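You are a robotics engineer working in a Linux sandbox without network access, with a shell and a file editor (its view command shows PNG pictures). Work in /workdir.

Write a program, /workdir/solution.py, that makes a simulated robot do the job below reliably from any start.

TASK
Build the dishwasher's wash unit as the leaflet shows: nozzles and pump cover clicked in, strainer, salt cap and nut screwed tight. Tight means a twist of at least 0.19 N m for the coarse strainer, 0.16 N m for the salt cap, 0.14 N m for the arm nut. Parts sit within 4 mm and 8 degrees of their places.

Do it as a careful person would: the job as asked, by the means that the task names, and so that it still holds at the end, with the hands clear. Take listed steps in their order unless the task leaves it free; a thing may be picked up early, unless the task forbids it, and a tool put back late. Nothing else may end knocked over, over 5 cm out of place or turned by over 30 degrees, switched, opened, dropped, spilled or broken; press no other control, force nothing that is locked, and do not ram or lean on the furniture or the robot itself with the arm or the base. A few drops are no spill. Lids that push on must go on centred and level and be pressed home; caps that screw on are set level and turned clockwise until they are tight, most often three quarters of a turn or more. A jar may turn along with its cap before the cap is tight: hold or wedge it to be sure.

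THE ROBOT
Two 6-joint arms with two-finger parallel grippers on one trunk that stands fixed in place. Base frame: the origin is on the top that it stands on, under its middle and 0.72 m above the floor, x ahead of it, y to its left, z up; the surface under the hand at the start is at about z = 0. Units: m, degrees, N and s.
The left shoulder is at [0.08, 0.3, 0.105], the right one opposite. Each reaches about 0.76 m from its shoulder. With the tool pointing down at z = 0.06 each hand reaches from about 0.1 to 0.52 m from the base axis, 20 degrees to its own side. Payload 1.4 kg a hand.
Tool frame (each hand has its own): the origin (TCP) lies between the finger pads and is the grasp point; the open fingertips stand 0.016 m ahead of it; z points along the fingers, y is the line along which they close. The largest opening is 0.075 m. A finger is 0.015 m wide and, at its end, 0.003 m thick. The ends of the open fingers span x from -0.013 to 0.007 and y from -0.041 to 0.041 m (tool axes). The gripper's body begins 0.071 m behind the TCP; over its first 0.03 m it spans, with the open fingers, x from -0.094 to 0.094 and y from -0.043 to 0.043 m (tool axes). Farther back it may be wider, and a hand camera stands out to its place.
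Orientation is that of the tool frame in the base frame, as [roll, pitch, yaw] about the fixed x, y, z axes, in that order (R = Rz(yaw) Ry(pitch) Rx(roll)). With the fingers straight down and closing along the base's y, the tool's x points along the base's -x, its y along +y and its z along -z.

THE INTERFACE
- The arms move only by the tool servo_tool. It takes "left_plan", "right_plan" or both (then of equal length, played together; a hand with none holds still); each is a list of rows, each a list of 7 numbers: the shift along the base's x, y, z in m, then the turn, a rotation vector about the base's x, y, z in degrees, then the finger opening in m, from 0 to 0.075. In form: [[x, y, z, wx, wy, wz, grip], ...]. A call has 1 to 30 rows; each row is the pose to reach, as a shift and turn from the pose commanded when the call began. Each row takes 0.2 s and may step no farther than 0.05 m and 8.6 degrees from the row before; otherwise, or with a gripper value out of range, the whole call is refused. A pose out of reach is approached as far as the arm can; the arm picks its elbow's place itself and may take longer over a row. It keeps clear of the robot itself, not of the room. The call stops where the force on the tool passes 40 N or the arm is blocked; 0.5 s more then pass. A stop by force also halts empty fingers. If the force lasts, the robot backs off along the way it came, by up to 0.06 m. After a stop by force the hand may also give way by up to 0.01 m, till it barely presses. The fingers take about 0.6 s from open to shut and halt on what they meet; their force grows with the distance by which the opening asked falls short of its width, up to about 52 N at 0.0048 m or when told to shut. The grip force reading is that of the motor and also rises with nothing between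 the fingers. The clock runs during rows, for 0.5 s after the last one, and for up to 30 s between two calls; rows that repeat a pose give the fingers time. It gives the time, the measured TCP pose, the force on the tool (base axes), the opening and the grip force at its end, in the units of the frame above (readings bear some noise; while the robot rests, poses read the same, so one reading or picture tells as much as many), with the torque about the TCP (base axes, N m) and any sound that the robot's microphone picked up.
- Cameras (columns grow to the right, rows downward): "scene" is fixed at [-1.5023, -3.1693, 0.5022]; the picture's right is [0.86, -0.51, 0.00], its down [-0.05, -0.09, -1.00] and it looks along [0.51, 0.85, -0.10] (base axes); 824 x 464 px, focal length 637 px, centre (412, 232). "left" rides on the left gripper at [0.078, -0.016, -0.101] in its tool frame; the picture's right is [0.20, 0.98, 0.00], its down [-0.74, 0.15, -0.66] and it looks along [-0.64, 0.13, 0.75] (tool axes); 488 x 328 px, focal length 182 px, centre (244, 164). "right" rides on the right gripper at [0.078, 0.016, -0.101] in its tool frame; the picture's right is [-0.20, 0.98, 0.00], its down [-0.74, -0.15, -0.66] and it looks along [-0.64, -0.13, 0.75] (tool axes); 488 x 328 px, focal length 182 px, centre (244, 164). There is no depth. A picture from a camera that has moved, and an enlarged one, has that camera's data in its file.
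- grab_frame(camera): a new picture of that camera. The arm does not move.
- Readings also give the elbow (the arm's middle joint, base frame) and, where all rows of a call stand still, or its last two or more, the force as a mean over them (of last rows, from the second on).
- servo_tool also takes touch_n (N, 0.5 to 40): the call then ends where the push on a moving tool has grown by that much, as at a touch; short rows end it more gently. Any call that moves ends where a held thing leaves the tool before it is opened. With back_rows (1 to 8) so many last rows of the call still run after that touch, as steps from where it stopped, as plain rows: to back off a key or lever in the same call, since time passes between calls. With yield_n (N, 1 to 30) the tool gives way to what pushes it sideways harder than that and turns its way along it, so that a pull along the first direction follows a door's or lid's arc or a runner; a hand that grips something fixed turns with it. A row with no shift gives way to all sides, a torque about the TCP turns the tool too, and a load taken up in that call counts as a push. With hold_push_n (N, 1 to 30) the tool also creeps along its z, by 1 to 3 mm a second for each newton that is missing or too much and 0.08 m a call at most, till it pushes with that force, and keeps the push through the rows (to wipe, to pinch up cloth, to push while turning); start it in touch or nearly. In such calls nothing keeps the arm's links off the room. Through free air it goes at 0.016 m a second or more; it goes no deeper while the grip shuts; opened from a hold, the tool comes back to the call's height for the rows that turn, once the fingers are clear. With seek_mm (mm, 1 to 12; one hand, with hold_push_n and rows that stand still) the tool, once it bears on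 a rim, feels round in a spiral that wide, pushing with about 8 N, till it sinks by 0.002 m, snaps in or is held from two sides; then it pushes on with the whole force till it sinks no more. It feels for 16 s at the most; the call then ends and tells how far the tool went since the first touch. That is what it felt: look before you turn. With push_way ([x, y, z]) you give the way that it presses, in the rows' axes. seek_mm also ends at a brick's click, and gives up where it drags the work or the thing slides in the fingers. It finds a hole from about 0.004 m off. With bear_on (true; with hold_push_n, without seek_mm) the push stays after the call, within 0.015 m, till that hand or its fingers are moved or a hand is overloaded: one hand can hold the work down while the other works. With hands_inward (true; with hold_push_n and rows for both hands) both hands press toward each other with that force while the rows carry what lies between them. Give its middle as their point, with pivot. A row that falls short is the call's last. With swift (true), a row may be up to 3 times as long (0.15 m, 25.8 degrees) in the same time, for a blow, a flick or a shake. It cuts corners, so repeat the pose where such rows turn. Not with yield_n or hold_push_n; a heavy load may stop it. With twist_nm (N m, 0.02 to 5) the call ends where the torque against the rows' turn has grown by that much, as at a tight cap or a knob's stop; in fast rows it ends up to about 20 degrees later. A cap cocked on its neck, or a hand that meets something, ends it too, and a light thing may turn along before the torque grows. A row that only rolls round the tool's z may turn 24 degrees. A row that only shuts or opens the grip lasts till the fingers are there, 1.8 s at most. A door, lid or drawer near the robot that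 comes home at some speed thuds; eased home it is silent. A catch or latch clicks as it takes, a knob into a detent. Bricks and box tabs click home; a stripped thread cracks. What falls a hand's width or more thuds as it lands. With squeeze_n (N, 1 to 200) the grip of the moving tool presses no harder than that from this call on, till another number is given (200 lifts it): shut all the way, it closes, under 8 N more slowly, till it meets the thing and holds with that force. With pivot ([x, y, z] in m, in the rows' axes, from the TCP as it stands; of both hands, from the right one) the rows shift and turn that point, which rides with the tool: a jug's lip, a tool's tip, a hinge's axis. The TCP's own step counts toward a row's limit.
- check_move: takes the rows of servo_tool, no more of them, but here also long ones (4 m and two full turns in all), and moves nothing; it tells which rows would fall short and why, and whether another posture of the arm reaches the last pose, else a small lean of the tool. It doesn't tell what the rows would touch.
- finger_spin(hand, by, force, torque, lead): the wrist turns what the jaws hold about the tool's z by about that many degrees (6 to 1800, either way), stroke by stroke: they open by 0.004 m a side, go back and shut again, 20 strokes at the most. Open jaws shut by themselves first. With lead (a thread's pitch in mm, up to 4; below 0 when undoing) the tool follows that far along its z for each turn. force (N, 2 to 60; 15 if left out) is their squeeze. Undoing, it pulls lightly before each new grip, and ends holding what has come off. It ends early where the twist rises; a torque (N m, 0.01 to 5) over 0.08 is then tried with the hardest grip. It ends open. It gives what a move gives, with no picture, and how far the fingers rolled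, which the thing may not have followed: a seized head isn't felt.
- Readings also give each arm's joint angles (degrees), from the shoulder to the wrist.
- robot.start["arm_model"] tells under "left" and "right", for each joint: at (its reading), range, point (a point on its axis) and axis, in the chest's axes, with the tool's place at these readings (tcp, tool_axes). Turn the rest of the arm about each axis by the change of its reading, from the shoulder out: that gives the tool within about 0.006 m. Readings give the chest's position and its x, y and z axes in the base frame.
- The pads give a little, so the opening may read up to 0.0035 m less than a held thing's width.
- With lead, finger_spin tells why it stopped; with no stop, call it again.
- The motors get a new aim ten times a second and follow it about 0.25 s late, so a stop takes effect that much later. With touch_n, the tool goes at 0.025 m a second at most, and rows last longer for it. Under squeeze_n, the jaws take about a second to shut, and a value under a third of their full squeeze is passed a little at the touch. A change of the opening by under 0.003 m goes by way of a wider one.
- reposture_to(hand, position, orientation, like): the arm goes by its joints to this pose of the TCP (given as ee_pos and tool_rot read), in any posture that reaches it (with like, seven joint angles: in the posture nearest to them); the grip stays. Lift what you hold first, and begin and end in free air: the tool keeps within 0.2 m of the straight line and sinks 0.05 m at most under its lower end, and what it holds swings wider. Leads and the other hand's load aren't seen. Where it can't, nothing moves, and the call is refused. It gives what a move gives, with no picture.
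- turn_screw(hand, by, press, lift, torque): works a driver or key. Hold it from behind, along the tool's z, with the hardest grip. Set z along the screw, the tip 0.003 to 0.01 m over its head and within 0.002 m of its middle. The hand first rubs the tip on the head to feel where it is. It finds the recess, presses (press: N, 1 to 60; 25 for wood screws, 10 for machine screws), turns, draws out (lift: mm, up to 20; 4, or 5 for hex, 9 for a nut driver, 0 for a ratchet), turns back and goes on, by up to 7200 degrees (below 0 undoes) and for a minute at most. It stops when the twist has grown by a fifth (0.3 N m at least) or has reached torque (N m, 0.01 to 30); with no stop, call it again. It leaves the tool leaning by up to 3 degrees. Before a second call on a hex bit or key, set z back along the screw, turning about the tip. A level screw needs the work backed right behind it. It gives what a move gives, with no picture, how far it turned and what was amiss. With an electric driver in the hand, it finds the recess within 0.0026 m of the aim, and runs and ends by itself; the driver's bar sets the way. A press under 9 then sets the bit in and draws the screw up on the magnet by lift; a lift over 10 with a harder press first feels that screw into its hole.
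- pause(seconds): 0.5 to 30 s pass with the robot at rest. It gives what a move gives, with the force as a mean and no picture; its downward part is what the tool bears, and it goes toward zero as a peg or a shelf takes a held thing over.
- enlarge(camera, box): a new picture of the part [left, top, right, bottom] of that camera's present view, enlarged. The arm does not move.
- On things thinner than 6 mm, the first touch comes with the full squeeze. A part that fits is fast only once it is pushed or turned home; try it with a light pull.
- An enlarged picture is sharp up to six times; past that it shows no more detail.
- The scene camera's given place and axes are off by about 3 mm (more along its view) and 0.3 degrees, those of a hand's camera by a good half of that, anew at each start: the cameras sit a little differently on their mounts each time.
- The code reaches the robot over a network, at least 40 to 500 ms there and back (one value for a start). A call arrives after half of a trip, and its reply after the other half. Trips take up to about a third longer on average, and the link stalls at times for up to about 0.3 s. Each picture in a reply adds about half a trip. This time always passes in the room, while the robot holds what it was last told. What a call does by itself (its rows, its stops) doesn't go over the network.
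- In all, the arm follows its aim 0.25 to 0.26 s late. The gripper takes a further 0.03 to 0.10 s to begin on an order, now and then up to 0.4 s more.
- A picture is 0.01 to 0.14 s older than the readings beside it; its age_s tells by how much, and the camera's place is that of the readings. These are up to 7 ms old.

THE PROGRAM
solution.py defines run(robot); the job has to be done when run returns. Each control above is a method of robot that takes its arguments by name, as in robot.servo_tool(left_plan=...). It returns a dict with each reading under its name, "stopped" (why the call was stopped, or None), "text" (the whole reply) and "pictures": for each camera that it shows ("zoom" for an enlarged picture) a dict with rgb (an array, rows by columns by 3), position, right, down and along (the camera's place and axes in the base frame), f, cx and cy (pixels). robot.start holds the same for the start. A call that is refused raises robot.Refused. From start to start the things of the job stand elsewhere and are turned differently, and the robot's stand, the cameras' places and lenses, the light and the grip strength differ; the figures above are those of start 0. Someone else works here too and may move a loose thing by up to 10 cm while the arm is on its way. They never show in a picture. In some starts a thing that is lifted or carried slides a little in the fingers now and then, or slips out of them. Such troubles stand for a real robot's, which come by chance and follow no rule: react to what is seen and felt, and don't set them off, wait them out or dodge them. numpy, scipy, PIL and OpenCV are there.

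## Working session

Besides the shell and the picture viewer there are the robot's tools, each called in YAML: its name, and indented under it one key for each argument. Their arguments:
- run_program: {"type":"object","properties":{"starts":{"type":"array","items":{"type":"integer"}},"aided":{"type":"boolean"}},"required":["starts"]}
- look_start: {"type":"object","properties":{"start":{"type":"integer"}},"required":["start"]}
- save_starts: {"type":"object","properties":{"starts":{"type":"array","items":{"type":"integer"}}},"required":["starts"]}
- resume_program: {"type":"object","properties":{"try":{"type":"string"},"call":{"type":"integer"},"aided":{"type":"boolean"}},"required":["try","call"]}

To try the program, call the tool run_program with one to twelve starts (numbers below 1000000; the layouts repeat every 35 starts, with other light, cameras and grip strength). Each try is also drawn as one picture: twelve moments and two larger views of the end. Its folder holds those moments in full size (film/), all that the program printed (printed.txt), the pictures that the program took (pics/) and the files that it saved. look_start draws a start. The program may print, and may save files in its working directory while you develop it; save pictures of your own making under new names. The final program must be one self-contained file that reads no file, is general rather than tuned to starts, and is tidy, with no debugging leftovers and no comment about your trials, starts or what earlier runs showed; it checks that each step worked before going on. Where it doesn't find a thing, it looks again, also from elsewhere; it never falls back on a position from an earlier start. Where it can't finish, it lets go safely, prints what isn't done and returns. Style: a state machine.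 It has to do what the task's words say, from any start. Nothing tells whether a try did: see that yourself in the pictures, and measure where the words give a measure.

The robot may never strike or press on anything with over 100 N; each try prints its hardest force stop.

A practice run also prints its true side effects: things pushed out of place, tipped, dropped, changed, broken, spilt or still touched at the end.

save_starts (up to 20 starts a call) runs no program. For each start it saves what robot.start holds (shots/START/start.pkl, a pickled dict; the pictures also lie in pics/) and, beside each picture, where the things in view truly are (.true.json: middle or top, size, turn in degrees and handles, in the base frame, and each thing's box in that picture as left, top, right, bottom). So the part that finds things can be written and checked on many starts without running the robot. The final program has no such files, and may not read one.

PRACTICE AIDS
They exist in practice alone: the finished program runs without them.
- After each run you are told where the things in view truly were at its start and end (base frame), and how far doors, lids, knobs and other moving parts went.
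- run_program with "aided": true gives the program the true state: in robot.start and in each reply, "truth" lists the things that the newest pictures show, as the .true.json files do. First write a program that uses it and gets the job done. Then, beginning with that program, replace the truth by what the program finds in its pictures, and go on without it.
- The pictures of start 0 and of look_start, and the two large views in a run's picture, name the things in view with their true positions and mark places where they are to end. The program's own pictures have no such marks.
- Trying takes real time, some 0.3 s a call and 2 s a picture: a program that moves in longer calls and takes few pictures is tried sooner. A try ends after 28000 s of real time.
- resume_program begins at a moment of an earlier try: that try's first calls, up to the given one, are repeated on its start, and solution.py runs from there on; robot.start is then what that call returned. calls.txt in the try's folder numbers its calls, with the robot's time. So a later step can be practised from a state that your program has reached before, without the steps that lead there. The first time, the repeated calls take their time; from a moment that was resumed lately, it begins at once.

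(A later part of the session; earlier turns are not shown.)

run_program:
  starts: [2,1,19,3,23,6,32,18,12,15,22,29]
  aided: true

```text
start 2: the program ran to its end; ended at 1229 s after 906 calls; force stops 0; side effects: none; picture: runs/042_start2/film.png
truly, at the start (base frame, m): sump plate middle [0.235, 0.007, 0.062], turned -156.0 degrees; mesh sleeve middle [0.461, 0.459, 0.02], turned -70.0 degrees; arm pillar middle [0.333, 0.333, 0.039], turned 95.0 degrees; bearing ring middle [0.467, -0.317, 0.02], turned -88.0 degrees; wash arm middle [0.495, -0.02, 0.019], turned -87.0 degrees; thrust washer middle [0.47, -0.407, 0.018], turned -88.0 degrees; pump cover middle [0.497, 0.271, 0.025], turned 76.0 degrees; coarse strainer middle [0.426, 0.37, 0.038], turned -13.0 degrees; salt cap middle [0.312, 0.494, 0.011], turned -32.0 degrees; arm nut middle [0.584, -0.372, 0.016], turned -180.0 degrees; spray nozzle middle [0.409, -0.466, 0.011], turned 63.0 degrees; drive nozzle middle [0.309, -0.278, 0.011], turned -68.0 degrees; spray nozzle middle [0.292, -0.468, 0.011], turned -91.0 degrees; drive nozzle middle [0.484, -0.259, 0.011], turned -131.0 degrees; sump board middle [0.38, 0.285, 0.012], turned -90.0 degrees; nozzle board middle [0.448, -0.363, 0.01], turned -88.0 degrees
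truly, at the end (base frame, m): sump plate middle [0.31, 0.067, 0.062], turned -153.0 degrees; check valve middle [0.264, -0.01, 0.039], turned 116.0 degrees; mesh sleeve middle [0.365, 0.139, 0.042], turned -142.0 degrees; wash arm middle [0.309, 0.067, 0.099], turned 26.0 degrees; thrust washer middle [0.31, 0.067, 0.108], turned 120.0 degrees; pump cover middle [0.398, 0.058, 0.039], turned 28.0 degrees; coarse strainer middle [0.365, 0.139, 0.054], turned 100.0 degrees; salt cap middle [0.218, 0.065, 0.033], turned -80.0 degrees; arm nut middle [0.584, -0.372, 0.016], turned -180.0 degrees; spray nozzle middle [0.541, -0.435, 0.019], turned -41.0 degrees; nozzle board middle [0.448, -0.363, 0.01], turned -88.0 degrees; sump board middle [0.384, 0.304, 0.012], turned -89.0 degrees; dish drainer carton middle [0.715, -0.53, 0.035], turned -87.0 degrees; wash unit leaflet middle [0.661, -0.006, 0.133], turned -88.0 degrees; cutlery holder middle [0.43, -0.635, 0.051], turned 0.0 degrees; arm rest middle [0.5, -0.018, 0.006], turned -91.0 degrees
solution.py:961: RuntimeWarning: invalid value encountered in cast
  reply = self.link.call('enlarge', camera=self.name, box=np.r_[corner, corner + span].astype(int).tolist())
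Not done: arm nut, spray nozzle, spray nozzle, spray nozzle, spray nozzle, spray nozzle, spray nozzle, drive nozzle, drive nozzle (a pose is out of reach).
built 10 calls 905 cpu 164 real 05:49 3137
376|520 TROUBLE LINE_UP the seat of the wash arm is not where it was
406|565 BACK OFF wash arm 1 117.16 -6.20
417|579 BACK OFF wash arm 2 115.31 -5.70
429|594 BACK OFF wash arm 3 132.28 -1.10
439|607 BACK OFF wash arm 4 115.13 -6.50
442|608 TROUBLE LINE_UP the seat of the wash arm is not where it was
465|649 BACK OFF wash arm 5 129.92 -1.20
477|668 BACK OFF wash arm 6 131.19 -0.60

start 1: the program ran to its end; ended at 1475 s after 871 calls; force stops 0; side effects: none; picture: runs/042_start1/film.png
truly, at the start (base frame, m): sump plate middle [0.248, -0.18, 0.062], turned 92.0 degrees; check valve middle [0.361, 0.254, 0.023], turned 83.0 degrees; pump impeller middle [0.326, 0.197, 0.022], turned 45.0 degrees; mesh sleeve middle [0.471, 0.263, 0.028], turned 95.0 degrees; arm pillar middle [0.209, 0.099, 0.024], turned -84.0 degrees; bearing ring middle [0.4, -0.39, 0.02], turned -90.0 degrees; wash arm middle [0.455, -0.12, 0.019], turned -85.0 degrees; thrust washer middle [0.4, -0.48, 0.018], turned -90.0 degrees; pump cover middle [0.419, 0.363, 0.017], turned 97.0 degrees; salt cap middle [0.157, 0.109, 0.011], turned 68.0 degrees; arm nut middle [0.315, -0.589, 0.011], turned -147.0 degrees; spray nozzle middle [0.371, -0.44, 0.015], turned 89.0 degrees; drive nozzle middle [0.483, -0.468, 0.019], turned -148.0 degrees; spray nozzle middle [0.382, -0.26, 0.011], turned 88.0 degrees; spray nozzle middle [0.451, -0.458, 0.019], turned -175.0 degrees; spray nozzle middle [0.492, -0.365, 0.019], turned 144.0 degrees
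truly, at the end (base frame, m): sump plate middle [0.246, -0.176, 0.062], turned 89.0 degrees; check valve middle [0.199, -0.101, 0.039], turned 54.0 degrees; mesh sleeve middle [0.284, -0.259, 0.042], turned 54.0 degrees; arm pillar middle [0.246, -0.177, 0.053], turned 120.0 degrees; wash arm middle [0.246, -0.176, 0.099], turned -91.0 degrees; thrust washer middle [0.246, -0.176, 0.108], turned 75.0 degrees; pump cover middle [0.197, -0.251, 0.039], turned 9.0 degrees; coarse strainer middle [0.284, -0.259, 0.054], turned 125.0 degrees; salt cap middle [0.287, -0.095, 0.033], turned -153.0 degrees; arm nut middle [0.246, -0.176, 0.121], turned 12.0 degrees; spray nozzle middle [0.245, -0.262, 0.109], turned -80.0 degrees; spray nozzle middle [0.244, -0.301, 0.109], turned 119.0 degrees; drive nozzle middle [0.249, -0.015, 0.109], turned -91.0 degrees; spray nozzle middle [0.247, -0.129, 0.109], turned 88.0 degrees; spray nozzle middle [0.247, -0.091, 0.109], turned -106.0 degrees; spray nozzle middle [0.248, -0.053, 0.11], turned -159.0 degrees
The wash unit is built.
built 19 calls 871 cpu 262 real 05:51 3542
96|188 BACK OFF mesh sleeve 1 44.21 -0.60
311|525 TROUBLE the arm pillar is not where it was 0.00
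581|980 BACK OFF spray nozzle 1 118.56 0.10
768|1300 BACK OFF drive nozzle 1 116.09 -1.00
800|1339 TROUBLE CARRY the drive nozzle slipped out

start 19: the program ran to its end; ended at 1908 s after 1131 calls; force stops 0; side effects: none; picture: runs/042_start19/film.png
truly, at the start (base frame, m): sump plate middle [0.218, -0.055, 0.062], turned 174.0 degrees; check valve middle [0.436, -0.043, 0.015], turned -121.0 degrees; pump impeller middle [0.428, 0.038, 0.014], turned -114.0 degrees; mesh sleeve middle [0.173, 0.227, 0.02], turned 99.0 degrees; bearing ring middle [0.4, -0.39, 0.02], turned -90.0 degrees; wash arm middle [0.509, -0.118, 0.019], turned -95.0 degrees; thrust washer middle [0.4, -0.48, 0.018], turned -90.0 degrees; pump cover middle [0.57, 0.17, 0.017], turned 148.0 degrees; coarse strainer middle [0.572, 0.333, 0.03], turned -137.0 degrees; salt cap middle [0.44, 0.381, 0.011], turned -78.0 degrees; arm nut middle [0.362, -0.195, 0.011], turned -178.0 degrees; spray nozzle middle [0.423, -0.565, 0.011], turned 177.0 degrees; spray nozzle middle [0.316, -0.239, 0.011], turned 31.0 degrees; drive nozzle middle [0.473, -0.309, 0.011], turned -164.0 degrees; spray nozzle middle [0.456, -0.458, 0.019], turned 133.0 degrees; spray nozzle middle [0.426, -0.528, 0.019], turned 34.0 degrees
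truly, at the end (base frame, m): sump plate middle [0.217, -0.055, 0.062], turned 173.0 degrees; mesh sleeve middle [0.303, -0.025, 0.042], turned 141.0 degrees; wash arm middle [0.217, -0.055, 0.099], turned -135.0 degrees; thrust washer middle [0.217, -0.055, 0.108], turned 53.0 degrees; pump cover middle [0.286, -0.111, 0.039], turned 78.0 degrees; coarse strainer middle [0.303, -0.025, 0.054], turned -31.0 degrees; salt cap middle [0.14, -0.006, 0.033], turned -161.0 degrees; arm nut middle [0.217, -0.055, 0.121], turned -84.0 degrees; spray nozzle middle [0.183, -0.089, 0.109], turned -89.0 degrees; spray nozzle middle [0.251, -0.021, 0.11], turned 82.0 degrees; spray nozzle middle [0.304, 0.033, 0.109], turned -152.0 degrees; drive nozzle middle [0.331, 0.06, 0.109], turned -159.0 degrees; spray nozzle middle [0.278, 0.006, 0.11], turned 170.0 degrees; drive nozzle middle [0.103, -0.17, 0.109], turned 32.0 degrees; nozzle board middle [0.38, -0.435, 0.01], turned -90.0 degrees; sump board middle [0.38, 0.185, 0.012], turned -90.0 degrees
The wash unit is built.
built 19 calls 1131 cpu 358 real 05:48 4774
144|247 TROUBLE GRIP the fingers missed the check valve
601|984 BACK OFF spray nozzle 1 115.30 -1.00
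621|1008 BACK OFF spray nozzle 2 116.32 0.30
643|1034 BACK OFF spray nozzle 3 115.71 0.40
665|1061 BACK OFF spray nozzle 4 117.63 -0.80
686|1086 BACK OFF spray nozzle 5 113.45 -0.60
707|1112 BACK OFF spray nozzle 6 116.88 0.00
732|1143 BACK OFF spray nozzle 7 117.14 0.10

start 3: the program ran to its end; ended at 1355 s after 882 calls; force stops 0; side effects: none; picture: runs/042_start3/film.png
truly, at the start (base frame, m): sump plate middle [0.34, 0.17, 0.062], turned -90.0 degrees; arm pillar middle [0.198, 0.604, 0.031], turned 160.0 degrees; bearing ring middle [0.4, -0.09, 0.02], turned -90.0 degrees; wash arm middle [0.482, 0.164, 0.019], turned -94.0 degrees; thrust washer middle [0.4, -0.18, 0.018], turned -90.0 degrees; coarse strainer middle [0.338, 0.585, 0.038], turned -73.0 degrees; salt cap middle [0.321, 0.372, 0.017], turned -107.0 degrees; spray nozzle middle [0.31, -0.286, 0.008], turned 19.0 degrees; spray nozzle middle [0.36, -0.254, 0.007], turned -85.0 degrees; spray nozzle middle [0.452, -0.067, 0.019], turned 76.0 degrees; drive nozzle middle [0.497, -0.087, 0.019], turned -34.0 degrees; tall hoop middle [0.3, -0.39, 0.064], turned -90.0 degrees; cutlery holder middle [0.43, -0.435, 0.051], turned 0.0 degrees; low hoop middle [0.3, -0.424, 0.048], turned -90.0 degrees; arm rest middle [0.482, 0.164, 0.006], turned -94.0 degrees; low hoop middle [0.3, -0.458, 0.048], turned -90.0 degrees
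truly, at the end (base frame, m): sump plate middle [0.339, 0.17, 0.062], turned -91.0 degrees; check valve middle [0.386, 0.095, 0.039], turned -9.0 degrees; mesh sleeve middle [0.301, 0.252, 0.042], turned -88.0 degrees; arm pillar middle [0.34, 0.17, 0.053], turned 65.0 degrees; wash arm middle [0.339, 0.17, 0.099], turned -90.0 degrees; thrust washer middle [0.339, 0.17, 0.108], turned -124.0 degrees; pump cover middle [0.389, 0.244, 0.039], turned -91.0 degrees; coarse strainer middle [0.301, 0.252, 0.054], turned 16.0 degrees; salt cap middle [0.298, 0.088, 0.033], turned 163.0 degrees; arm nut middle [0.339, 0.17, 0.121], turned 77.0 degrees; spray nozzle middle [0.34, 0.294, 0.109], turned -89.0 degrees; spray nozzle middle [0.339, 0.122, 0.11], turned -54.0 degrees; drive nozzle middle [0.338, 0.008, 0.109], turned 10.0 degrees; spray nozzle middle [0.339, 0.084, 0.11], turned 39.0 degrees; spray nozzle middle [0.339, 0.046, 0.109], turned 147.0 degrees; drive nozzle middle [0.34, 0.332, 0.109], turned -21.0 degrees
The wash unit is built.
built 19 calls 882 cpu 220 real 05:51 3483
96|192 TROUBLE the mesh sleeve is not where it was 0.00
194|312 BACK OFF salt cap 1 46.93 -0.50
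202|324 BACK OFF salt cap 2 45.99 -0.60
212|337 BACK OFF salt cap 3 45.45 -0.90
713|1093 TROUBLE GRIP the fingers met something on their way down
817|1268 BACK OFF drive nozzle 1 118.51 -0.40

start 23: the program ran to its end; ended at 1320 s after 765 calls; force stops 1, the hardest at 44 N; side effects: none; picture: runs/042_start23/film.png
truly, at the start (base frame, m): sump plate middle [0.31, 0.186, 0.062], turned -90.0 degrees; pump impeller middle [0.449, 0.725, 0.014], turned 165.0 degrees; mesh sleeve middle [0.502, 0.617, 0.02], turned -173.0 degrees; arm pillar middle [0.231, 0.389, 0.031], turned -30.0 degrees; bearing ring middle [0.398, -0.04, 0.02], turned -94.0 degrees; wash arm middle [0.451, 0.216, 0.019], turned -90.0 degrees; thrust washer middle [0.392, -0.13, 0.018], turned -94.0 degrees; pump cover middle [0.083, 0.493, 0.017], turned 124.0 degrees; coarse strainer middle [0.214, 0.724, 0.03], turned -144.0 degrees; salt cap middle [0.432, 0.452, 0.019], turned -126.0 degrees; arm nut middle [0.469, -0.145, 0.019], turned 123.0 degrees; drive nozzle middle [0.396, -0.09, 0.019], turned 131.0 degrees; drive nozzle middle [0.472, -0.052, 0.019], turned 45.0 degrees; cutlery holder middle [0.38, -0.385, 0.051], turned 0.0 degrees; arm rest middle [0.451, 0.216, 0.006], turned -90.0 degrees; low hoop middle [0.25, -0.374, 0.048], turned -90.0 degrees
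truly, at the end (base frame, m): sump plate middle [0.308, 0.184, 0.062], turned -92.0 degrees; check valve middle [0.354, 0.108, 0.039], turned -140.0 degrees; arm pillar middle [0.308, 0.184, 0.053], turned -112.0 degrees; wash arm middle [0.308, 0.184, 0.099], turned -53.0 degrees; salt cap middle [0.266, 0.103, 0.033], turned 110.0 degrees; arm nut middle [0.308, 0.184, 0.121], turned -112.0 degrees; spray nozzle middle [0.18, 0.588, 0.007], turned -112.0 degrees; spray nozzle middle [0.36, 0.115, 0.109], turned -28.0 degrees; drive nozzle middle [0.4, -0.093, 0.019], turned 131.0 degrees; spray nozzle middle [0.383, 0.084, 0.109], turned 163.0 degrees; drive nozzle middle [0.476, -0.054, 0.019], turned 45.0 degrees; tall hoop middle [0.25, -0.442, 0.064], turned -90.0 degrees; tall hoop middle [0.25, -0.476, 0.064], turned -90.0 degrees; low hoop middle [0.25, -0.408, 0.048], turned -90.0 degrees; tall hoop middle [0.25, -0.34, 0.064], turned -90.0 degrees; low hoop middle [0.25, -0.374, 0.048], turned -90.0 degrees
Not done: spray nozzle, drive nozzle, drive nozzle (the fingers met something on their way down).
built 16 calls 765 cpu 221 real 05:50 3126
367|582 TROUBLE the thrust washer is not where it was 0.13
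377|602 TROUBLE the thrust washer is not where it was 0.18
528|892 BACK OFF spray nozzle 1 118.46 -1.20
619|1025 BACK OFF spray nozzle 1 120.65 0.10
683|1127 TROUBLE GRIP the fingers met something on their way down
692|1147 TROUBLE GRIP the fingers met something on their way down
697|1180 TROUBLE the spray nozzle is not where it was 0.27
712|1218 TROUBLE GRIP the left hand was stopped in row 1 (left hand): the force on the tool passed its limit at 44 N (the readings

start 6: the program ran to its end; ended at 1793 s after 1086 calls; force stops 0; side effects: du jet5 on the floor; picture: runs/042_start6/film.png
truly, at the start (base frame, m): sump plate middle [0.243, 0.108, 0.062], turned 19.0 degrees; mesh sleeve middle [0.544, 0.559, 0.02], turned 124.0 degrees; arm pillar middle [0.552, 0.282, 0.014], turned 84.0 degrees; bearing ring middle [0.41, -0.179, 0.02], turned -87.0 degrees; wash arm middle [0.498, 0.084, 0.019], turned 86.0 degrees; thrust washer middle [0.414, -0.268, 0.018], turned -87.0 degrees; coarse strainer middle [0.351, 0.512, 0.033], turned 63.0 degrees; salt cap middle [0.444, 0.434, 0.019], turned 119.0 degrees; spray nozzle middle [0.394, -0.133, 0.019], turned 80.0 degrees; spray nozzle middle [0.421, -0.308, 0.019], turned 124.0 degrees; drive nozzle middle [0.495, -0.255, 0.019], turned 34.0 degrees; spray nozzle middle [0.465, -0.354, 0.011], turned 136.0 degrees; spray nozzle middle [0.5, -0.168, 0.019], turned 133.0 degrees; drive nozzle middle [0.341, -0.374, 0.011], turned -50.0 degrees; nozzle board middle [0.392, -0.224, 0.01], turned -87.0 degrees; sump board middle [0.38, 0.385, 0.012], turned -90.0 degrees
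truly, at the end (base frame, m): sump plate middle [0.244, 0.11, 0.062], turned 18.0 degrees; mesh sleeve middle [0.179, 0.047, 0.042], turned 80.0 degrees; arm pillar middle [0.244, 0.11, 0.053], turned -162.0 degrees; wash arm middle [0.244, 0.111, 0.099], turned -164.0 degrees; thrust washer middle [0.244, 0.11, 0.108], turned 6.0 degrees; pump cover middle [0.158, 0.133, 0.039], turned -89.0 degrees; coarse strainer middle [0.178, 0.047, 0.054], turned 59.0 degrees; salt cap middle [0.335, 0.098, 0.033], turned -108.0 degrees; arm nut middle [0.244, 0.11, 0.121], turned 143.0 degrees; spray nozzle middle [0.125, 0.076, 0.109], turned 144.0 degrees; spray nozzle middle [0.198, 0.097, 0.109], turned 59.0 degrees; drive nozzle middle [0.495, -0.252, 0.019], turned 35.0 degrees; spray nozzle middle [0.162, 0.086, 0.109], turned -152.0 degrees; drive nozzle middle [0.341, -0.374, 0.011], turned -50.0 degrees; tall hoop middle [0.3, -0.49, 0.064], turned -90.0 degrees; low hoop middle [0.3, -0.524, 0.048], turned -90.0 degrees
Not done: spray nozzle, drive nozzle, drive nozzle (no spray nozzle is to be found).
built 16 calls 1086 cpu 287 real 05:48 4579
278|440 BACK OFF pump cover 1 44.90 -0.90
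403|614 BACK OFF thrust washer 1 137.25 -0.60
414|630 BACK OFF thrust washer 2 136.37 -1.10
424|644 BACK OFF thrust washer 3 136.20 -0.60
434|659 BACK OFF thrust washer 4 137.84 -0.30
442|671 BACK OFF thrust washer 5 138.17 -0.90
451|685 BACK OFF thrust washer 6 137.47 0.20
461|703 BACK OFF thrust washer 7 138.55 -0.30

start 32: the program ran to its end; ended at 510 s after 242 calls; force stops 0; side effects: none; picture: runs/042_start32/film.png
truly, at the start (base frame, m): sump plate middle [0.34, -0.08, 0.062], turned -90.0 degrees; check valve middle [0.351, 0.106, 0.015], turned 138.0 degrees; mesh sleeve middle [0.557, 0.257, 0.02], turned -96.0 degrees; arm pillar middle [0.522, 0.101, 0.014], turned 31.0 degrees; bearing ring middle [0.366, -0.341, 0.02], turned -90.0 degrees; wash arm middle [0.495, -0.08, 0.019], turned -90.0 degrees; thrust washer middle [0.366, -0.431, 0.018], turned -90.0 degrees; pump cover middle [0.399, 0.42, 0.017], turned 151.0 degrees; coarse strainer middle [0.108, 0.134, 0.03], turned 67.0 degrees; arm nut middle [0.373, -0.276, 0.015], turned 0.0 degrees; spray nozzle middle [0.431, -0.377, 0.019], turned -128.0 degrees; spray nozzle middle [0.45, -0.216, 0.011], turned -6.0 degrees; spray nozzle middle [0.419, -0.335, 0.019], turned -97.0 degrees; drive nozzle middle [0.403, -0.54, 0.007], turned -167.0 degrees; spray nozzle middle [0.549, -0.375, 0.011], turned -158.0 degrees; sump board middle [0.38, 0.235, 0.012], turned -90.0 degrees
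truly, at the end (base frame, m): sump plate middle [0.34, -0.08, 0.062], turned -90.0 degrees; check valve middle [0.37, 0.265, 0.019], turned -37.0 degrees; pump impeller middle [0.388, -0.005, 0.036], turned 138.0 degrees; mesh sleeve middle [0.3, 0.001, 0.042], turned 147.0 degrees; bearing ring middle [0.366, -0.341, 0.02], turned -90.0 degrees; wash arm middle [0.495, -0.08, 0.019], turned -90.0 degrees; thrust washer middle [0.366, -0.431, 0.018], turned -90.0 degrees; pump cover middle [0.399, 0.42, 0.017], turned 151.0 degrees; coarse strainer middle [0.108, 0.134, 0.03], turned 67.0 degrees; arm nut middle [0.373, -0.276, 0.015], turned 0.0 degrees; spray nozzle middle [0.431, -0.377, 0.019], turned -128.0 degrees; spray nozzle middle [0.419, -0.335, 0.019], turned -97.0 degrees; drive nozzle middle [0.403, -0.54, 0.007], turned -167.0 degrees; spray nozzle middle [0.549, -0.375, 0.011], turned -158.0 degrees; spray nozzle middle [0.194, -0.155, 0.011], turned 41.0 degrees; drive nozzle middle [0.278, -0.532, 0.011], turned -135.0 degrees
Not done: check valve, salt cap, coarse strainer, pump cover, arm pillar, bearing ring, wash arm, thrust washer, arm nut, spray nozzle, spray nozzle, spray nozzle, spray nozzle, spray nozzle, spray nozzle, drive nozzle, drive nozzle (the fingers missed the check valve).
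built 2 calls 242 cpu 141 real 05:48 1024
130|240 TROUBLE the check valve is not where it was 0.00
172|344 TROUBLE GRIP the fingers missed the check valve
208|430 TROUBLE GRIP the fingers met something on their way down
217|454 TROUBLE GRIP the fingers missed the check valve

start 18: the program ran to its end; ended at 1196 s after 860 calls; force stops 0; side effects: none; picture: runs/042_start18/film.png
truly, at the start (base frame, m): sump plate middle [0.244, -0.006, 0.062], turned -24.0 degrees; check valve middle [0.495, 0.321, 0.023], turned -148.0 degrees; mesh sleeve middle [0.464, 0.399, 0.026], turned 36.0 degrees; arm pillar middle [0.369, 0.329, 0.039], turned -127.0 degrees; bearing ring middle [0.4, -0.29, 0.02], turned -90.0 degrees; wash arm middle [0.472, -0.036, 0.019], turned -95.0 degrees; thrust washer middle [0.4, -0.38, 0.018], turned -90.0 degrees; pump cover middle [0.428, 0.214, 0.025], turned 108.0 degrees; coarse strainer middle [0.334, 0.47, 0.03], turned 123.0 degrees; salt cap middle [0.521, 0.218, 0.015], turned -41.0 degrees; arm nut middle [0.544, -0.399, 0.011], turned -124.0 degrees; spray nozzle middle [0.323, -0.49, 0.007], turned 0.0 degrees; spray nozzle middle [0.336, -0.189, 0.011], turned 108.0 degrees; spray nozzle middle [0.539, -0.325, 0.011], turned 49.0 degrees; drive nozzle middle [0.302, -0.484, 0.011], turned 73.0 degrees; sump board middle [0.375, 0.279, 0.012], turned -87.0 degrees
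truly, at the end (base frame, m): sump plate middle [0.244, -0.007, 0.062], turned -24.0 degrees; mesh sleeve middle [0.153, -0.01, 0.042], turned -111.0 degrees; wash arm middle [0.244, -0.007, 0.099], turned 156.0 degrees; thrust washer middle [0.244, -0.007, 0.108], turned -30.0 degrees; coarse strainer middle [0.153, -0.01, 0.054], turned 163.0 degrees; salt cap middle [0.303, -0.078, 0.033], turned -120.0 degrees; arm nut middle [0.244, -0.007, 0.121], turned -18.0 degrees; spray nozzle middle [0.323, -0.042, 0.109], turned 145.0 degrees; spray nozzle middle [0.358, -0.057, 0.109], turned -168.0 degrees; spray nozzle middle [0.288, -0.027, 0.109], turned 95.0 degrees; drive nozzle middle [0.393, -0.073, 0.109], turned 126.0 degrees; tall hoop middle [0.3, -0.59, 0.064], turned -90.0 degrees; sump board middle [0.375, 0.279, 0.012], turned -87.0 degrees; nozzle board middle [0.38, -0.335, 0.01], turned -90.0 degrees; low hoop middle [0.3, -0.624, 0.048], turned -90.0 degrees; low hoop middle [0.3, -0.658, 0.048], turned -90.0 degrees
The wash unit is built.
built 19 calls 860 cpu 229 real 05:51 3236
92|148 BACK OFF mesh sleeve 1 43.83 -0.30
545|757 BACK OFF spray nozzle 1 118.65 0.20
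585|806 BACK OFF spray nozzle 1 118.47 -0.10
631|854 BACK OFF spray nozzle 1 119.53 0.30
711|949 TROUBLE GRIP the fingers met something on their way down
773|1056 BACK OFF drive nozzle 1 116.76 -0.40

start 12: the program ran to its end; ended at 1133 s after 848 calls; force stops 0; side effects: none; picture: runs/042_start12/film.png
truly, at the start (base frame, m): sump plate middle [0.255, -0.147, 0.062], turned -89.0 degrees; check valve middle [0.432, 0.154, 0.023], turned 1.0 degrees; pump impeller middle [0.092, 0.151, 0.014], turned -78.0 degrees; mesh sleeve middle [0.255, 0.221, 0.028], turned 86.0 degrees; arm pillar middle [0.321, 0.253, 0.039], turned 9.0 degrees; wash arm middle [0.395, -0.13, 0.019], turned -90.0 degrees; thrust washer middle [0.266, -0.471, 0.018], turned -90.0 degrees; pump cover middle [0.31, 0.058, 0.022], turned -89.0 degrees; coarse strainer middle [0.108, 0.079, 0.03], turned -5.0 degrees; salt cap middle [0.041, -0.124, 0.011], turned -58.0 degrees; arm nut middle [0.275, -0.582, 0.011], turned 53.0 degrees; spray nozzle middle [0.429, -0.52, 0.008], turned -95.0 degrees; spray nozzle middle [0.449, -0.359, 0.011], turned 92.0 degrees; spray nozzle middle [0.381, -0.376, 0.011], turned 22.0 degrees; drive nozzle middle [0.326, -0.336, 0.019], turned -178.0 degrees; sump board middle [0.311, 0.182, 0.012], turned -92.0 degrees
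truly, at the end (base frame, m): sump plate middle [0.253, -0.148, 0.062], turned -92.0 degrees; mesh sleeve middle [0.216, -0.065, 0.042], turned 20.0 degrees; arm pillar middle [0.253, -0.148, 0.053], turned -14.0 degrees; wash arm middle [0.254, -0.147, 0.099], turned -91.0 degrees; thrust washer middle [0.253, -0.148, 0.108], turned 58.0 degrees; pump cover middle [0.304, -0.074, 0.039], turned -75.0 degrees; coarse strainer middle [0.216, -0.064, 0.054], turned 119.0 degrees; salt cap middle [0.211, -0.228, 0.033], turned -52.0 degrees; arm nut middle [0.253, -0.148, 0.121], turned -92.0 degrees; spray nozzle middle [0.252, -0.271, 0.109], turned 135.0 degrees; spray nozzle middle [0.253, -0.196, 0.109], turned -53.0 degrees; spray nozzle middle [0.255, -0.023, 0.109], turned 18.0 degrees; drive nozzle middle [0.255, 0.015, 0.109], turned 115.0 degrees; spray nozzle middle [0.254, -0.1, 0.109], turned -84.0 degrees; spray nozzle middle [0.254, -0.062, 0.109], turned 22.0 degrees; spray nozzle middle [0.252, -0.233, 0.109], turned 26.0 degrees
The wash unit is built.
built 19 calls 848 cpu 174 real 05:48 3213
144|216 BACK OFF check valve 1 50.49 -0.10
152|227 BACK OFF check valve 2 49.02 -1.30
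159|237 BACK OFF check valve 3 49.23 -1.00
167|247 BACK OFF check valve 4 50.53 -0.40
176|258 BACK OFF check valve 5 49.14 -0.10
185|270 BACK OFF check valve 6 51.71 -0.60
192|279 BACK OFF check valve 7 48.81 0.00
623|859 BACK OFF spray nozzle 1 119.13 -1.00

start 15: the program ran to its end; ended at 1149 s after 829 calls; force stops 0; side effects: none; picture: runs/042_start15/film.png
truly, at the start (base frame, m): sump plate middle [0.268, -0.154, 0.062], turned -58.0 degrees; check valve middle [0.489, 0.176, 0.023], turned 51.0 degrees; pump impeller middle [0.392, 0.042, 0.014], turned 3.0 degrees; mesh sleeve middle [0.252, 0.293, 0.024], turned 30.0 degrees; arm pillar middle [0.43, 0.163, 0.039], turned -13.0 degrees; wash arm middle [0.492, -0.125, 0.019], turned -87.0 degrees; thrust washer middle [0.397, -0.479, 0.018], turned -91.0 degrees; pump cover middle [0.18, 0.194, 0.017], turned 152.0 degrees; coarse strainer middle [0.389, 0.374, 0.03], turned 111.0 degrees; arm nut middle [0.386, -0.601, 0.011], turned -80.0 degrees; spray nozzle middle [0.435, -0.556, 0.011], turned 11.0 degrees; spray nozzle middle [0.19, -0.43, 0.011], turned 61.0 degrees; drive nozzle middle [0.2, -0.492, 0.007], turned 80.0 degrees; spray nozzle middle [0.22, -0.365, 0.011], turned 32.0 degrees; spray nozzle middle [0.315, -0.584, 0.011], turned -165.0 degrees; spray nozzle middle [0.52, -0.476, 0.011], turned 70.0 degrees
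truly, at the end (base frame, m): sump plate middle [0.266, -0.156, 0.062], turned -59.0 degrees; check valve middle [0.346, -0.195, 0.039], turned 65.0 degrees; mesh sleeve middle [0.189, -0.106, 0.042], turned -84.0 degrees; arm pillar middle [0.266, -0.155, 0.053], turned -81.0 degrees; wash arm middle [0.266, -0.156, 0.099], turned -60.0 degrees; pump cover middle [0.268, -0.067, 0.039], turned 69.0 degrees; coarse strainer middle [0.189, -0.106, 0.054], turned -178.0 degrees; salt cap middle [0.274, -0.246, 0.033], turned 116.0 degrees; drive nozzle middle [0.184, -0.016, 0.109], turned 87.0 degrees; spray nozzle middle [0.203, -0.048, 0.109], turned 153.0 degrees; drive nozzle middle [0.347, -0.295, 0.109], turned 125.0 degrees; nozzle board middle [0.377, -0.434, 0.01], turned -91.0 degrees; sump board middle [0.38, 0.185, 0.012], turned -90.0 degrees; tall hoop middle [0.3, -0.69, 0.064], turned -90.0 degrees; low hoop middle [0.3, -0.724, 0.048], turned -90.0 degrees; low hoop middle [0.3, -0.758, 0.048], turned -90.0 degrees
The wash unit is built.
built 19 calls 829 cpu 186 real 05:49 3051
798|1111 BACK OFF drive nozzle 1 120.12 -0.50

start 22: the program ran to its end; ended at 1350 s after 935 calls; force stops 0; side effects: none; picture: runs/042_start22/film.png
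truly, at the start (base frame, m): sump plate middle [0.347, 0.009, 0.062], turned -88.0 degrees; check valve middle [0.411, 0.355, 0.023], turned -41.0 degrees; mesh sleeve middle [0.219, 0.411, 0.02], turned -54.0 degrees; arm pillar middle [0.233, 0.312, 0.031], turned 51.0 degrees; bearing ring middle [0.4, -0.29, 0.02], turned -90.0 degrees; wash arm middle [0.51, -0.021, 0.019], turned -88.0 degrees; thrust washer middle [0.4, -0.38, 0.018], turned -90.0 degrees; pump cover middle [0.194, 0.164, 0.017], turned 94.0 degrees; coarse strainer middle [0.393, 0.248, 0.038], turned 20.0 degrees; salt cap middle [0.456, 0.49, 0.011], turned 101.0 degrees; arm nut middle [0.467, -0.42, 0.019], turned -91.0 degrees; spray nozzle middle [0.432, -0.466, 0.011], turned -11.0 degrees; spray nozzle middle [0.358, -0.193, 0.007], turned -15.0 degrees; spray nozzle middle [0.463, -0.279, 0.019], turned -179.0 degrees; sump board middle [0.4, 0.281, 0.012], turned -91.0 degrees; nozzle board middle [0.38, -0.335, 0.01], turned -90.0 degrees
truly, at the end (base frame, m): sump plate middle [0.347, 0.009, 0.062], turned -88.0 degrees; check valve middle [0.397, -0.065, 0.039], turned 24.0 degrees; mesh sleeve middle [0.305, 0.089, 0.042], turned -107.0 degrees; arm pillar middle [0.347, 0.008, 0.053], turned -36.0 degrees; wash arm middle [0.347, 0.009, 0.099], turned -89.0 degrees; thrust washer middle [0.347, 0.009, 0.108], turned 108.0 degrees; pump cover middle [0.393, 0.085, 0.039], turned 72.0 degrees; coarse strainer middle [0.305, 0.089, 0.054], turned 139.0 degrees; salt cap middle [0.309, -0.074, 0.033], turned 95.0 degrees; arm nut middle [0.347, 0.009, 0.121], turned 7.0 degrees; spray nozzle middle [0.345, 0.095, 0.11], turned -4.0 degrees; spray nozzle middle [0.344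, 0.133, 0.109], turned 48.0 degrees; drive nozzle middle [0.351, -0.153, 0.109], turned -82.0 degrees; spray nozzle middle [0.346, 0.057, 0.11], turned -99.0 degrees; spray nozzle middle [0.351, -0.115, 0.109], turned -150.0 degrees; spray nozzle middle [0.35, -0.077, 0.11], turned 175.0 degrees
The wash unit is built.
built 19 calls 935 cpu 242 real 05:49 3731
133|196 TROUBLE GRIP the fingers missed the check valve
142|209 TROUBLE GRIP the fingers missed the check valve
152|221 TROUBLE GRIP the fingers missed the check valve
177|256 BACK OFF check valve 1 48.49 -0.70
618|864 BACK OFF spray nozzle 1 116.83 -0.10
815|1165 BACK OFF drive nozzle 1 118.06 -0.90
894|1292 BACK OFF drive nozzle 1 115.32 -1.10

start 29: the program ran to its end; ended at 1247 s after 785 calls; force stops 0; side effects: none; picture: runs/042_start29/film.png
truly, at the start (base frame, m): sump plate middle [0.34, -0.13, 0.062], turned -90.0 degrees; mesh sleeve middle [0.158, 0.151, 0.02], turned 61.0 degrees; arm pillar middle [0.583, 0.114, 0.031], turned 42.0 degrees; bearing ring middle [0.312, -0.421, 0.02], turned -95.0 degrees; wash arm middle [0.495, -0.13, 0.019], turned -90.0 degrees; thrust washer middle [0.305, -0.511, 0.018], turned -95.0 degrees; pump cover middle [0.481, 0.163, 0.025], turned 153.0 degrees; coarse strainer middle [0.395, 0.156, 0.038], turned 80.0 degrees; salt cap middle [0.339, 0.251, 0.019], turned -70.0 degrees; arm nut middle [0.362, -0.441, 0.019], turned 155.0 degrees; spray nozzle middle [0.439, -0.308, 0.011], turned 22.0 degrees; spray nozzle middle [0.369, -0.291, 0.011], turned -6.0 degrees; drive nozzle middle [0.387, -0.526, 0.019], turned -83.0 degrees; spray nozzle middle [0.449, -0.186, 0.011], turned -78.0 degrees; sump board middle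 [0.39, 0.18, 0.012], turned -85.0 degrees; arm rest middle [0.495, -0.13, 0.006], turned -90.0 degrees
truly, at the end (base frame, m): sump plate middle [0.339, -0.132, 0.062], turned -96.0 degrees; check valve middle [0.379, -0.211, 0.039], turned 72.0 degrees; arm pillar middle [0.339, -0.132, 0.053], turned 47.0 degrees; wash arm middle [0.339, -0.132, 0.099], turned -95.0 degrees; pump cover middle [0.394, -0.062, 0.039], turned 157.0 degrees; coarse strainer middle [0.307, -0.047, 0.054], turned -132.0 degrees; salt cap middle [0.291, -0.21, 0.033], turned -55.0 degrees; arm nut middle [0.339, -0.132, 0.121], turned -73.0 degrees; spray nozzle middle [0.331, -0.218, 0.109], turned 9.0 degrees; spray nozzle middle [0.328, -0.256, 0.109], turned -87.0 degrees; spray nozzle middle [0.35, -0.009, 0.109], turned 80.0 degrees; spray nozzle middle [0.347, -0.046, 0.109], turned -115.0 degrees; spray nozzle middle [0.335, -0.18, 0.109], turned -80.0 degrees; drive nozzle middle [0.353, 0.029, 0.109], turned -67.0 degrees; nozzle board middle [0.29, -0.463, 0.01], turned -98.0 degrees; sump board middle [0.39, 0.18, 0.012], turned -85.0 degrees
The wash unit is built.
built 19 calls 785 cpu 165 real 05:49 3265
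730|1168 BACK OFF drive nozzle 1 119.62 -0.90
```

```bash
cd /workdir
W=200 dev/lg 042_start2 355 520 "settle|  strain|sight |== (LINE_UP|INSERT)" | cut -c1-190 | head -120
```

```text
355|494 == RELEASE
357|496 == CHECK
359|496 plate 0.83 [ 0.   0.3 -0.7  0.2  0.1  0. ]
359|496 seat 0.87 [-0.3  0.2 -0.6] yaw 0.0
360|496 check bearing ring 0.86 [-0.1 -0.4 -0.2] tilt 0.2 TRUE [234.   8.  88.] y65 t0
360|496 == NEXT
360|496 == PLAN
360|496 plan wash arm right cost 5.5 lean -30 hole 0 rest None at [495.  -25.3  15.4]
360|496 == APPROACH
364|503 recheck 0.82 [ 0.1 -1.   1.4] tilt 13 TRUE [495. -20.  19.] y-87 t0
364|503 == GRIP
366|506 close [0.3 0.2 0.1] F 0.00
367|507 shut 49.30 40.70
370|508 held 0.79 0.80 [-0.7  0.9  0.2 -1.3 -0.2  0. ]
370|508 == CARRY
371|508 carry cost 1.7 heading 330.00 0.00
371|508 travel right cost 391.6 top 250
376|520 plate 0.13 [-4.   1.3  0.5 -0.   0.3 -0.1]
376|520 seat 0.14 [4.  0.1 0.4] yaw 0.0
376|520 TROUBLE LINE_UP the seat of the wash arm is not where it was
376|520 == RECOVER
377|522 == FIND_PLATE
377|522 travel right cost 7.4 top 250
381|532 plate left (30, 170, 175) 0.88 [257.3 -15.2  -0.3] -161.36
381|532 == CALIBRATE
389|544 == NEXT
389|544 == CARRY
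391|548 carry cost 2.0 heading 112.50 22.50
394|551 plate 0.72 [ 1.8 -0.6 -1.7  0.4 -0.3 -0. ]
394|551 seat 0.73 [-0.5  1.1 -1.1] yaw 0.0
396|551 held 0.81 0.82 [-0.7  0.2 -0.9 -0.5 -4.8 -1.2]
399|553 plate 0.69 [ 0.   0.3 -1.1  0.1 -0.1 -0.2]
399|553 seat 0.75 [ 0.3  0.2 -0.6] yaw 0.0
401|553 held 0.81 0.81 [-0.1 -0.2 -0.1 -0.5  0.  -0.1]
402|555 near [-0.2 -0.6] 126.71 F -0.20
403|556 lower 117 [-0.7  0.9] 118.74 F -0.50 
404|558 lower 103.65 [-1.4  2. ] 116.49 F 3.00 
405|563 lower 103.65 [-1.6  1.8] 114.06 F 6.30 wiggled
406|565 BACK OFF wash arm 1 117.16 -6.20
409|566 plate 0.68 [ 0.2  3.5 -1.1  0.1 -0.   0.2]
409|566 seat 0.69 [ 0.7 -2.3 -0.5] yaw 0.0
411|566 held 0.80 0.80 [ 0.5 -0.1 -0.8 -0.5  1.3 -0. ]
413|569 near [ 0.3 -0.2] 124.47 F -1.00
414|570 lower 117 [ 0.3 -0.1] 118.46 F -0.20 
415|572 lower 103.65 [0.4 0.2] 115.72 F 4.20 
416|577 lower 103.65 [0.2 0.3] 112.25 F 5.70 wiggled
417|579 BACK OFF wash arm 2 115.31 -5.70
420|580 plate 0.53 [-2.6  7.8  2.3  0.3 -0.4  1.5]
420|580 seat 0.55 [ 6.4 -5.4  3.9] yaw 0.0
422|580 held 0.88 0.88 [-0.3 -0.   0.1 -0.5 -0.6  0.3]
425|584 near [-0.4 -0.2] 125.34 F -1.00
426|585 lower 117 [0.2 0.3] 120.10 F 1.70 
427|587 lower 103.65 [0.  1.7] 119.79 F 7.10 
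428|592 lower 103.65 [-1.2 10.8] 118.41 F 8.80 wiggled
429|594 BACK OFF wash arm 3 132.28 -1.10
431|594 plate 0.41 [-3.7  8.2 -1.8  0.1 -0.   0.9]
431|594 seat 0.48 [ 8.5 -8.2 -0.8] yaw 0.0
433|594 held 0.81 0.84 [-0.3 -0.   0.3 -0.4 -0.4  0. ]
435|597 near [0.  0.3] 126.04 F -0.90
436|598 lower 117 [-1.2 -1.1] 120.25 F -0.40 
437|600 lower 103.65 [-1.4 -0.7] 115.31 F 4.80 
438|605 lower 103.65 [-1.7 -0.6] 112.40 F 7.10 wiggled
439|607 BACK OFF wash arm 4 115.13 -6.50
442|608 plate 0.30 [-6.1  5.8 -1.1  0.   0.   0.1]
442|608 seat 0.31 [ 9.2 -4.6 -1.8] yaw 0.0
442|608 TROUBLE LINE_UP the seat of the wash arm is not where it was
442|608 == RECOVER
443|610 == FIND_PLATE
443|610 travel right cost 6.7 top 250
446|616 plate left (30, 170, 175) 0.84 [272.8 -28.9  -0.4] -154.42
446|616 == CALIBRATE
454|629 == NEXT
454|629 == CARRY
456|633 carry cost 4.2 heading 315.00 7.50
459|639 plate 0.71 [ 0.1  2.2  0.9  0.7 -0.5 -0.1]
459|639 seat 0.71 [0.9 1.1 0.7] yaw 0.0
461|639 held 0.73 0.73 [ 0.7 -0.2 -0.2 -0.8  0.5  0.2]
462|641 near [-0.1  0.4] 125.21 F -1.10
463|643 lower 117 [ 1.8 -0.3] 124.44 F 1.10 
464|648 lower 117 [ 5.7 -1.6] 124.06 F 2.40 wiggled
465|649 BACK OFF wash arm 5 129.92 -1.20
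468|650 plate 0.67 [-0.1  0.5  0.5  0.4 -0.3 -0. ]
468|650 seat 0.67 [0.5 1.3 0.5] yaw 0.0
470|650 held 0.73 0.73 [-0.2 -0.2  0.2 -0.6 -0.3 -0. ]
472|653 near [-0.2 -0.1] 125.53 F -0.70
473|654 lower 117 [ 2.4 -0. ] 123.93 F 0.60 
474|659 lower 117 [ 2.1 -2.5] 113.78 F -0.50 wiggled
475|661 lower 103.65 [ 2.2 -1.7] 113.18 F 1.90 
476|665 lower 103.65 [ 2.5 -1.8] 111.22 F 3.40 wiggled
477|668 BACK OFF wash arm 6 131.19 -0.60
479|668 plate 0.68 [ 0.2 -0.2  0.6  0.4 -0.3  0. ]
479|668 seat 0.68 [-0.1  1.6  0.6] yaw 0.0
481|668 held 0.76 0.76 [ 0.2  0.1 -0.2 -0.9  0.2  0.1]
484|671 near [-0.3  0.2] 124.64 F -2.20
485|672 lower 117 [0.8 1.2] 124.03 F 2.80 
486|677 lower 117 [ 5.9 -1.8] 124.05 F 2.60 wiggled
487|679 BACK OFF wash arm 7 131.00 -2.00
487|679 == SET_DOWN
488|679 travel right cost 520.9 top 250
490|690 arrived off [-2.6 -2.7 -5.8] [1.1, 0.3, -0.3]
492|690 held 0.80 0.80 [-0.3 -0.7  1.1 -0.   5.6  2.5]
497|695 set down [5.5 2.8 7.8] F 4.00
500|699 == NEXT
500|699 == PLAN
500|699 plan wash arm right cost 9.4 lean -30 hole 0 rest None at [501.2 -21.8  26.6]
500|699 == APPROACH
502|702 arrived off [3.4 2.4 6. ] [-0.9, -0.3, -0.2]
504|702 recheck 0.88 [ 1.6 -0.3 -6. ] tilt 16 TRUE [504. -19.  19.] y-88 t0
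504|702 == GRIP
509|706 close [ 0.  -0.3 -1.2] F 0.30
510|708 shut 49.40 40.20
513|709 held 0.71 0.73 [ 1.4  0.8  0.1 -0.9 -0.4 -0. ]
513|709 == CARRY
514|709 carry cost 4.5 heading 307.50 7.50
514|709 travel right cost 366.1 top 250
519|720 plate 0.11 [ 4.5  0.5 -0.6  0.  -0.1  0. ]
519|720 seat 0.10 [-3.9 -3.1 -0.6] yaw 0.0
519|720 TROUBLE LINE_UP the seat of the wash arm is not where it was
519|720 == RECOVER
520|722 == FIND_PLATE
```

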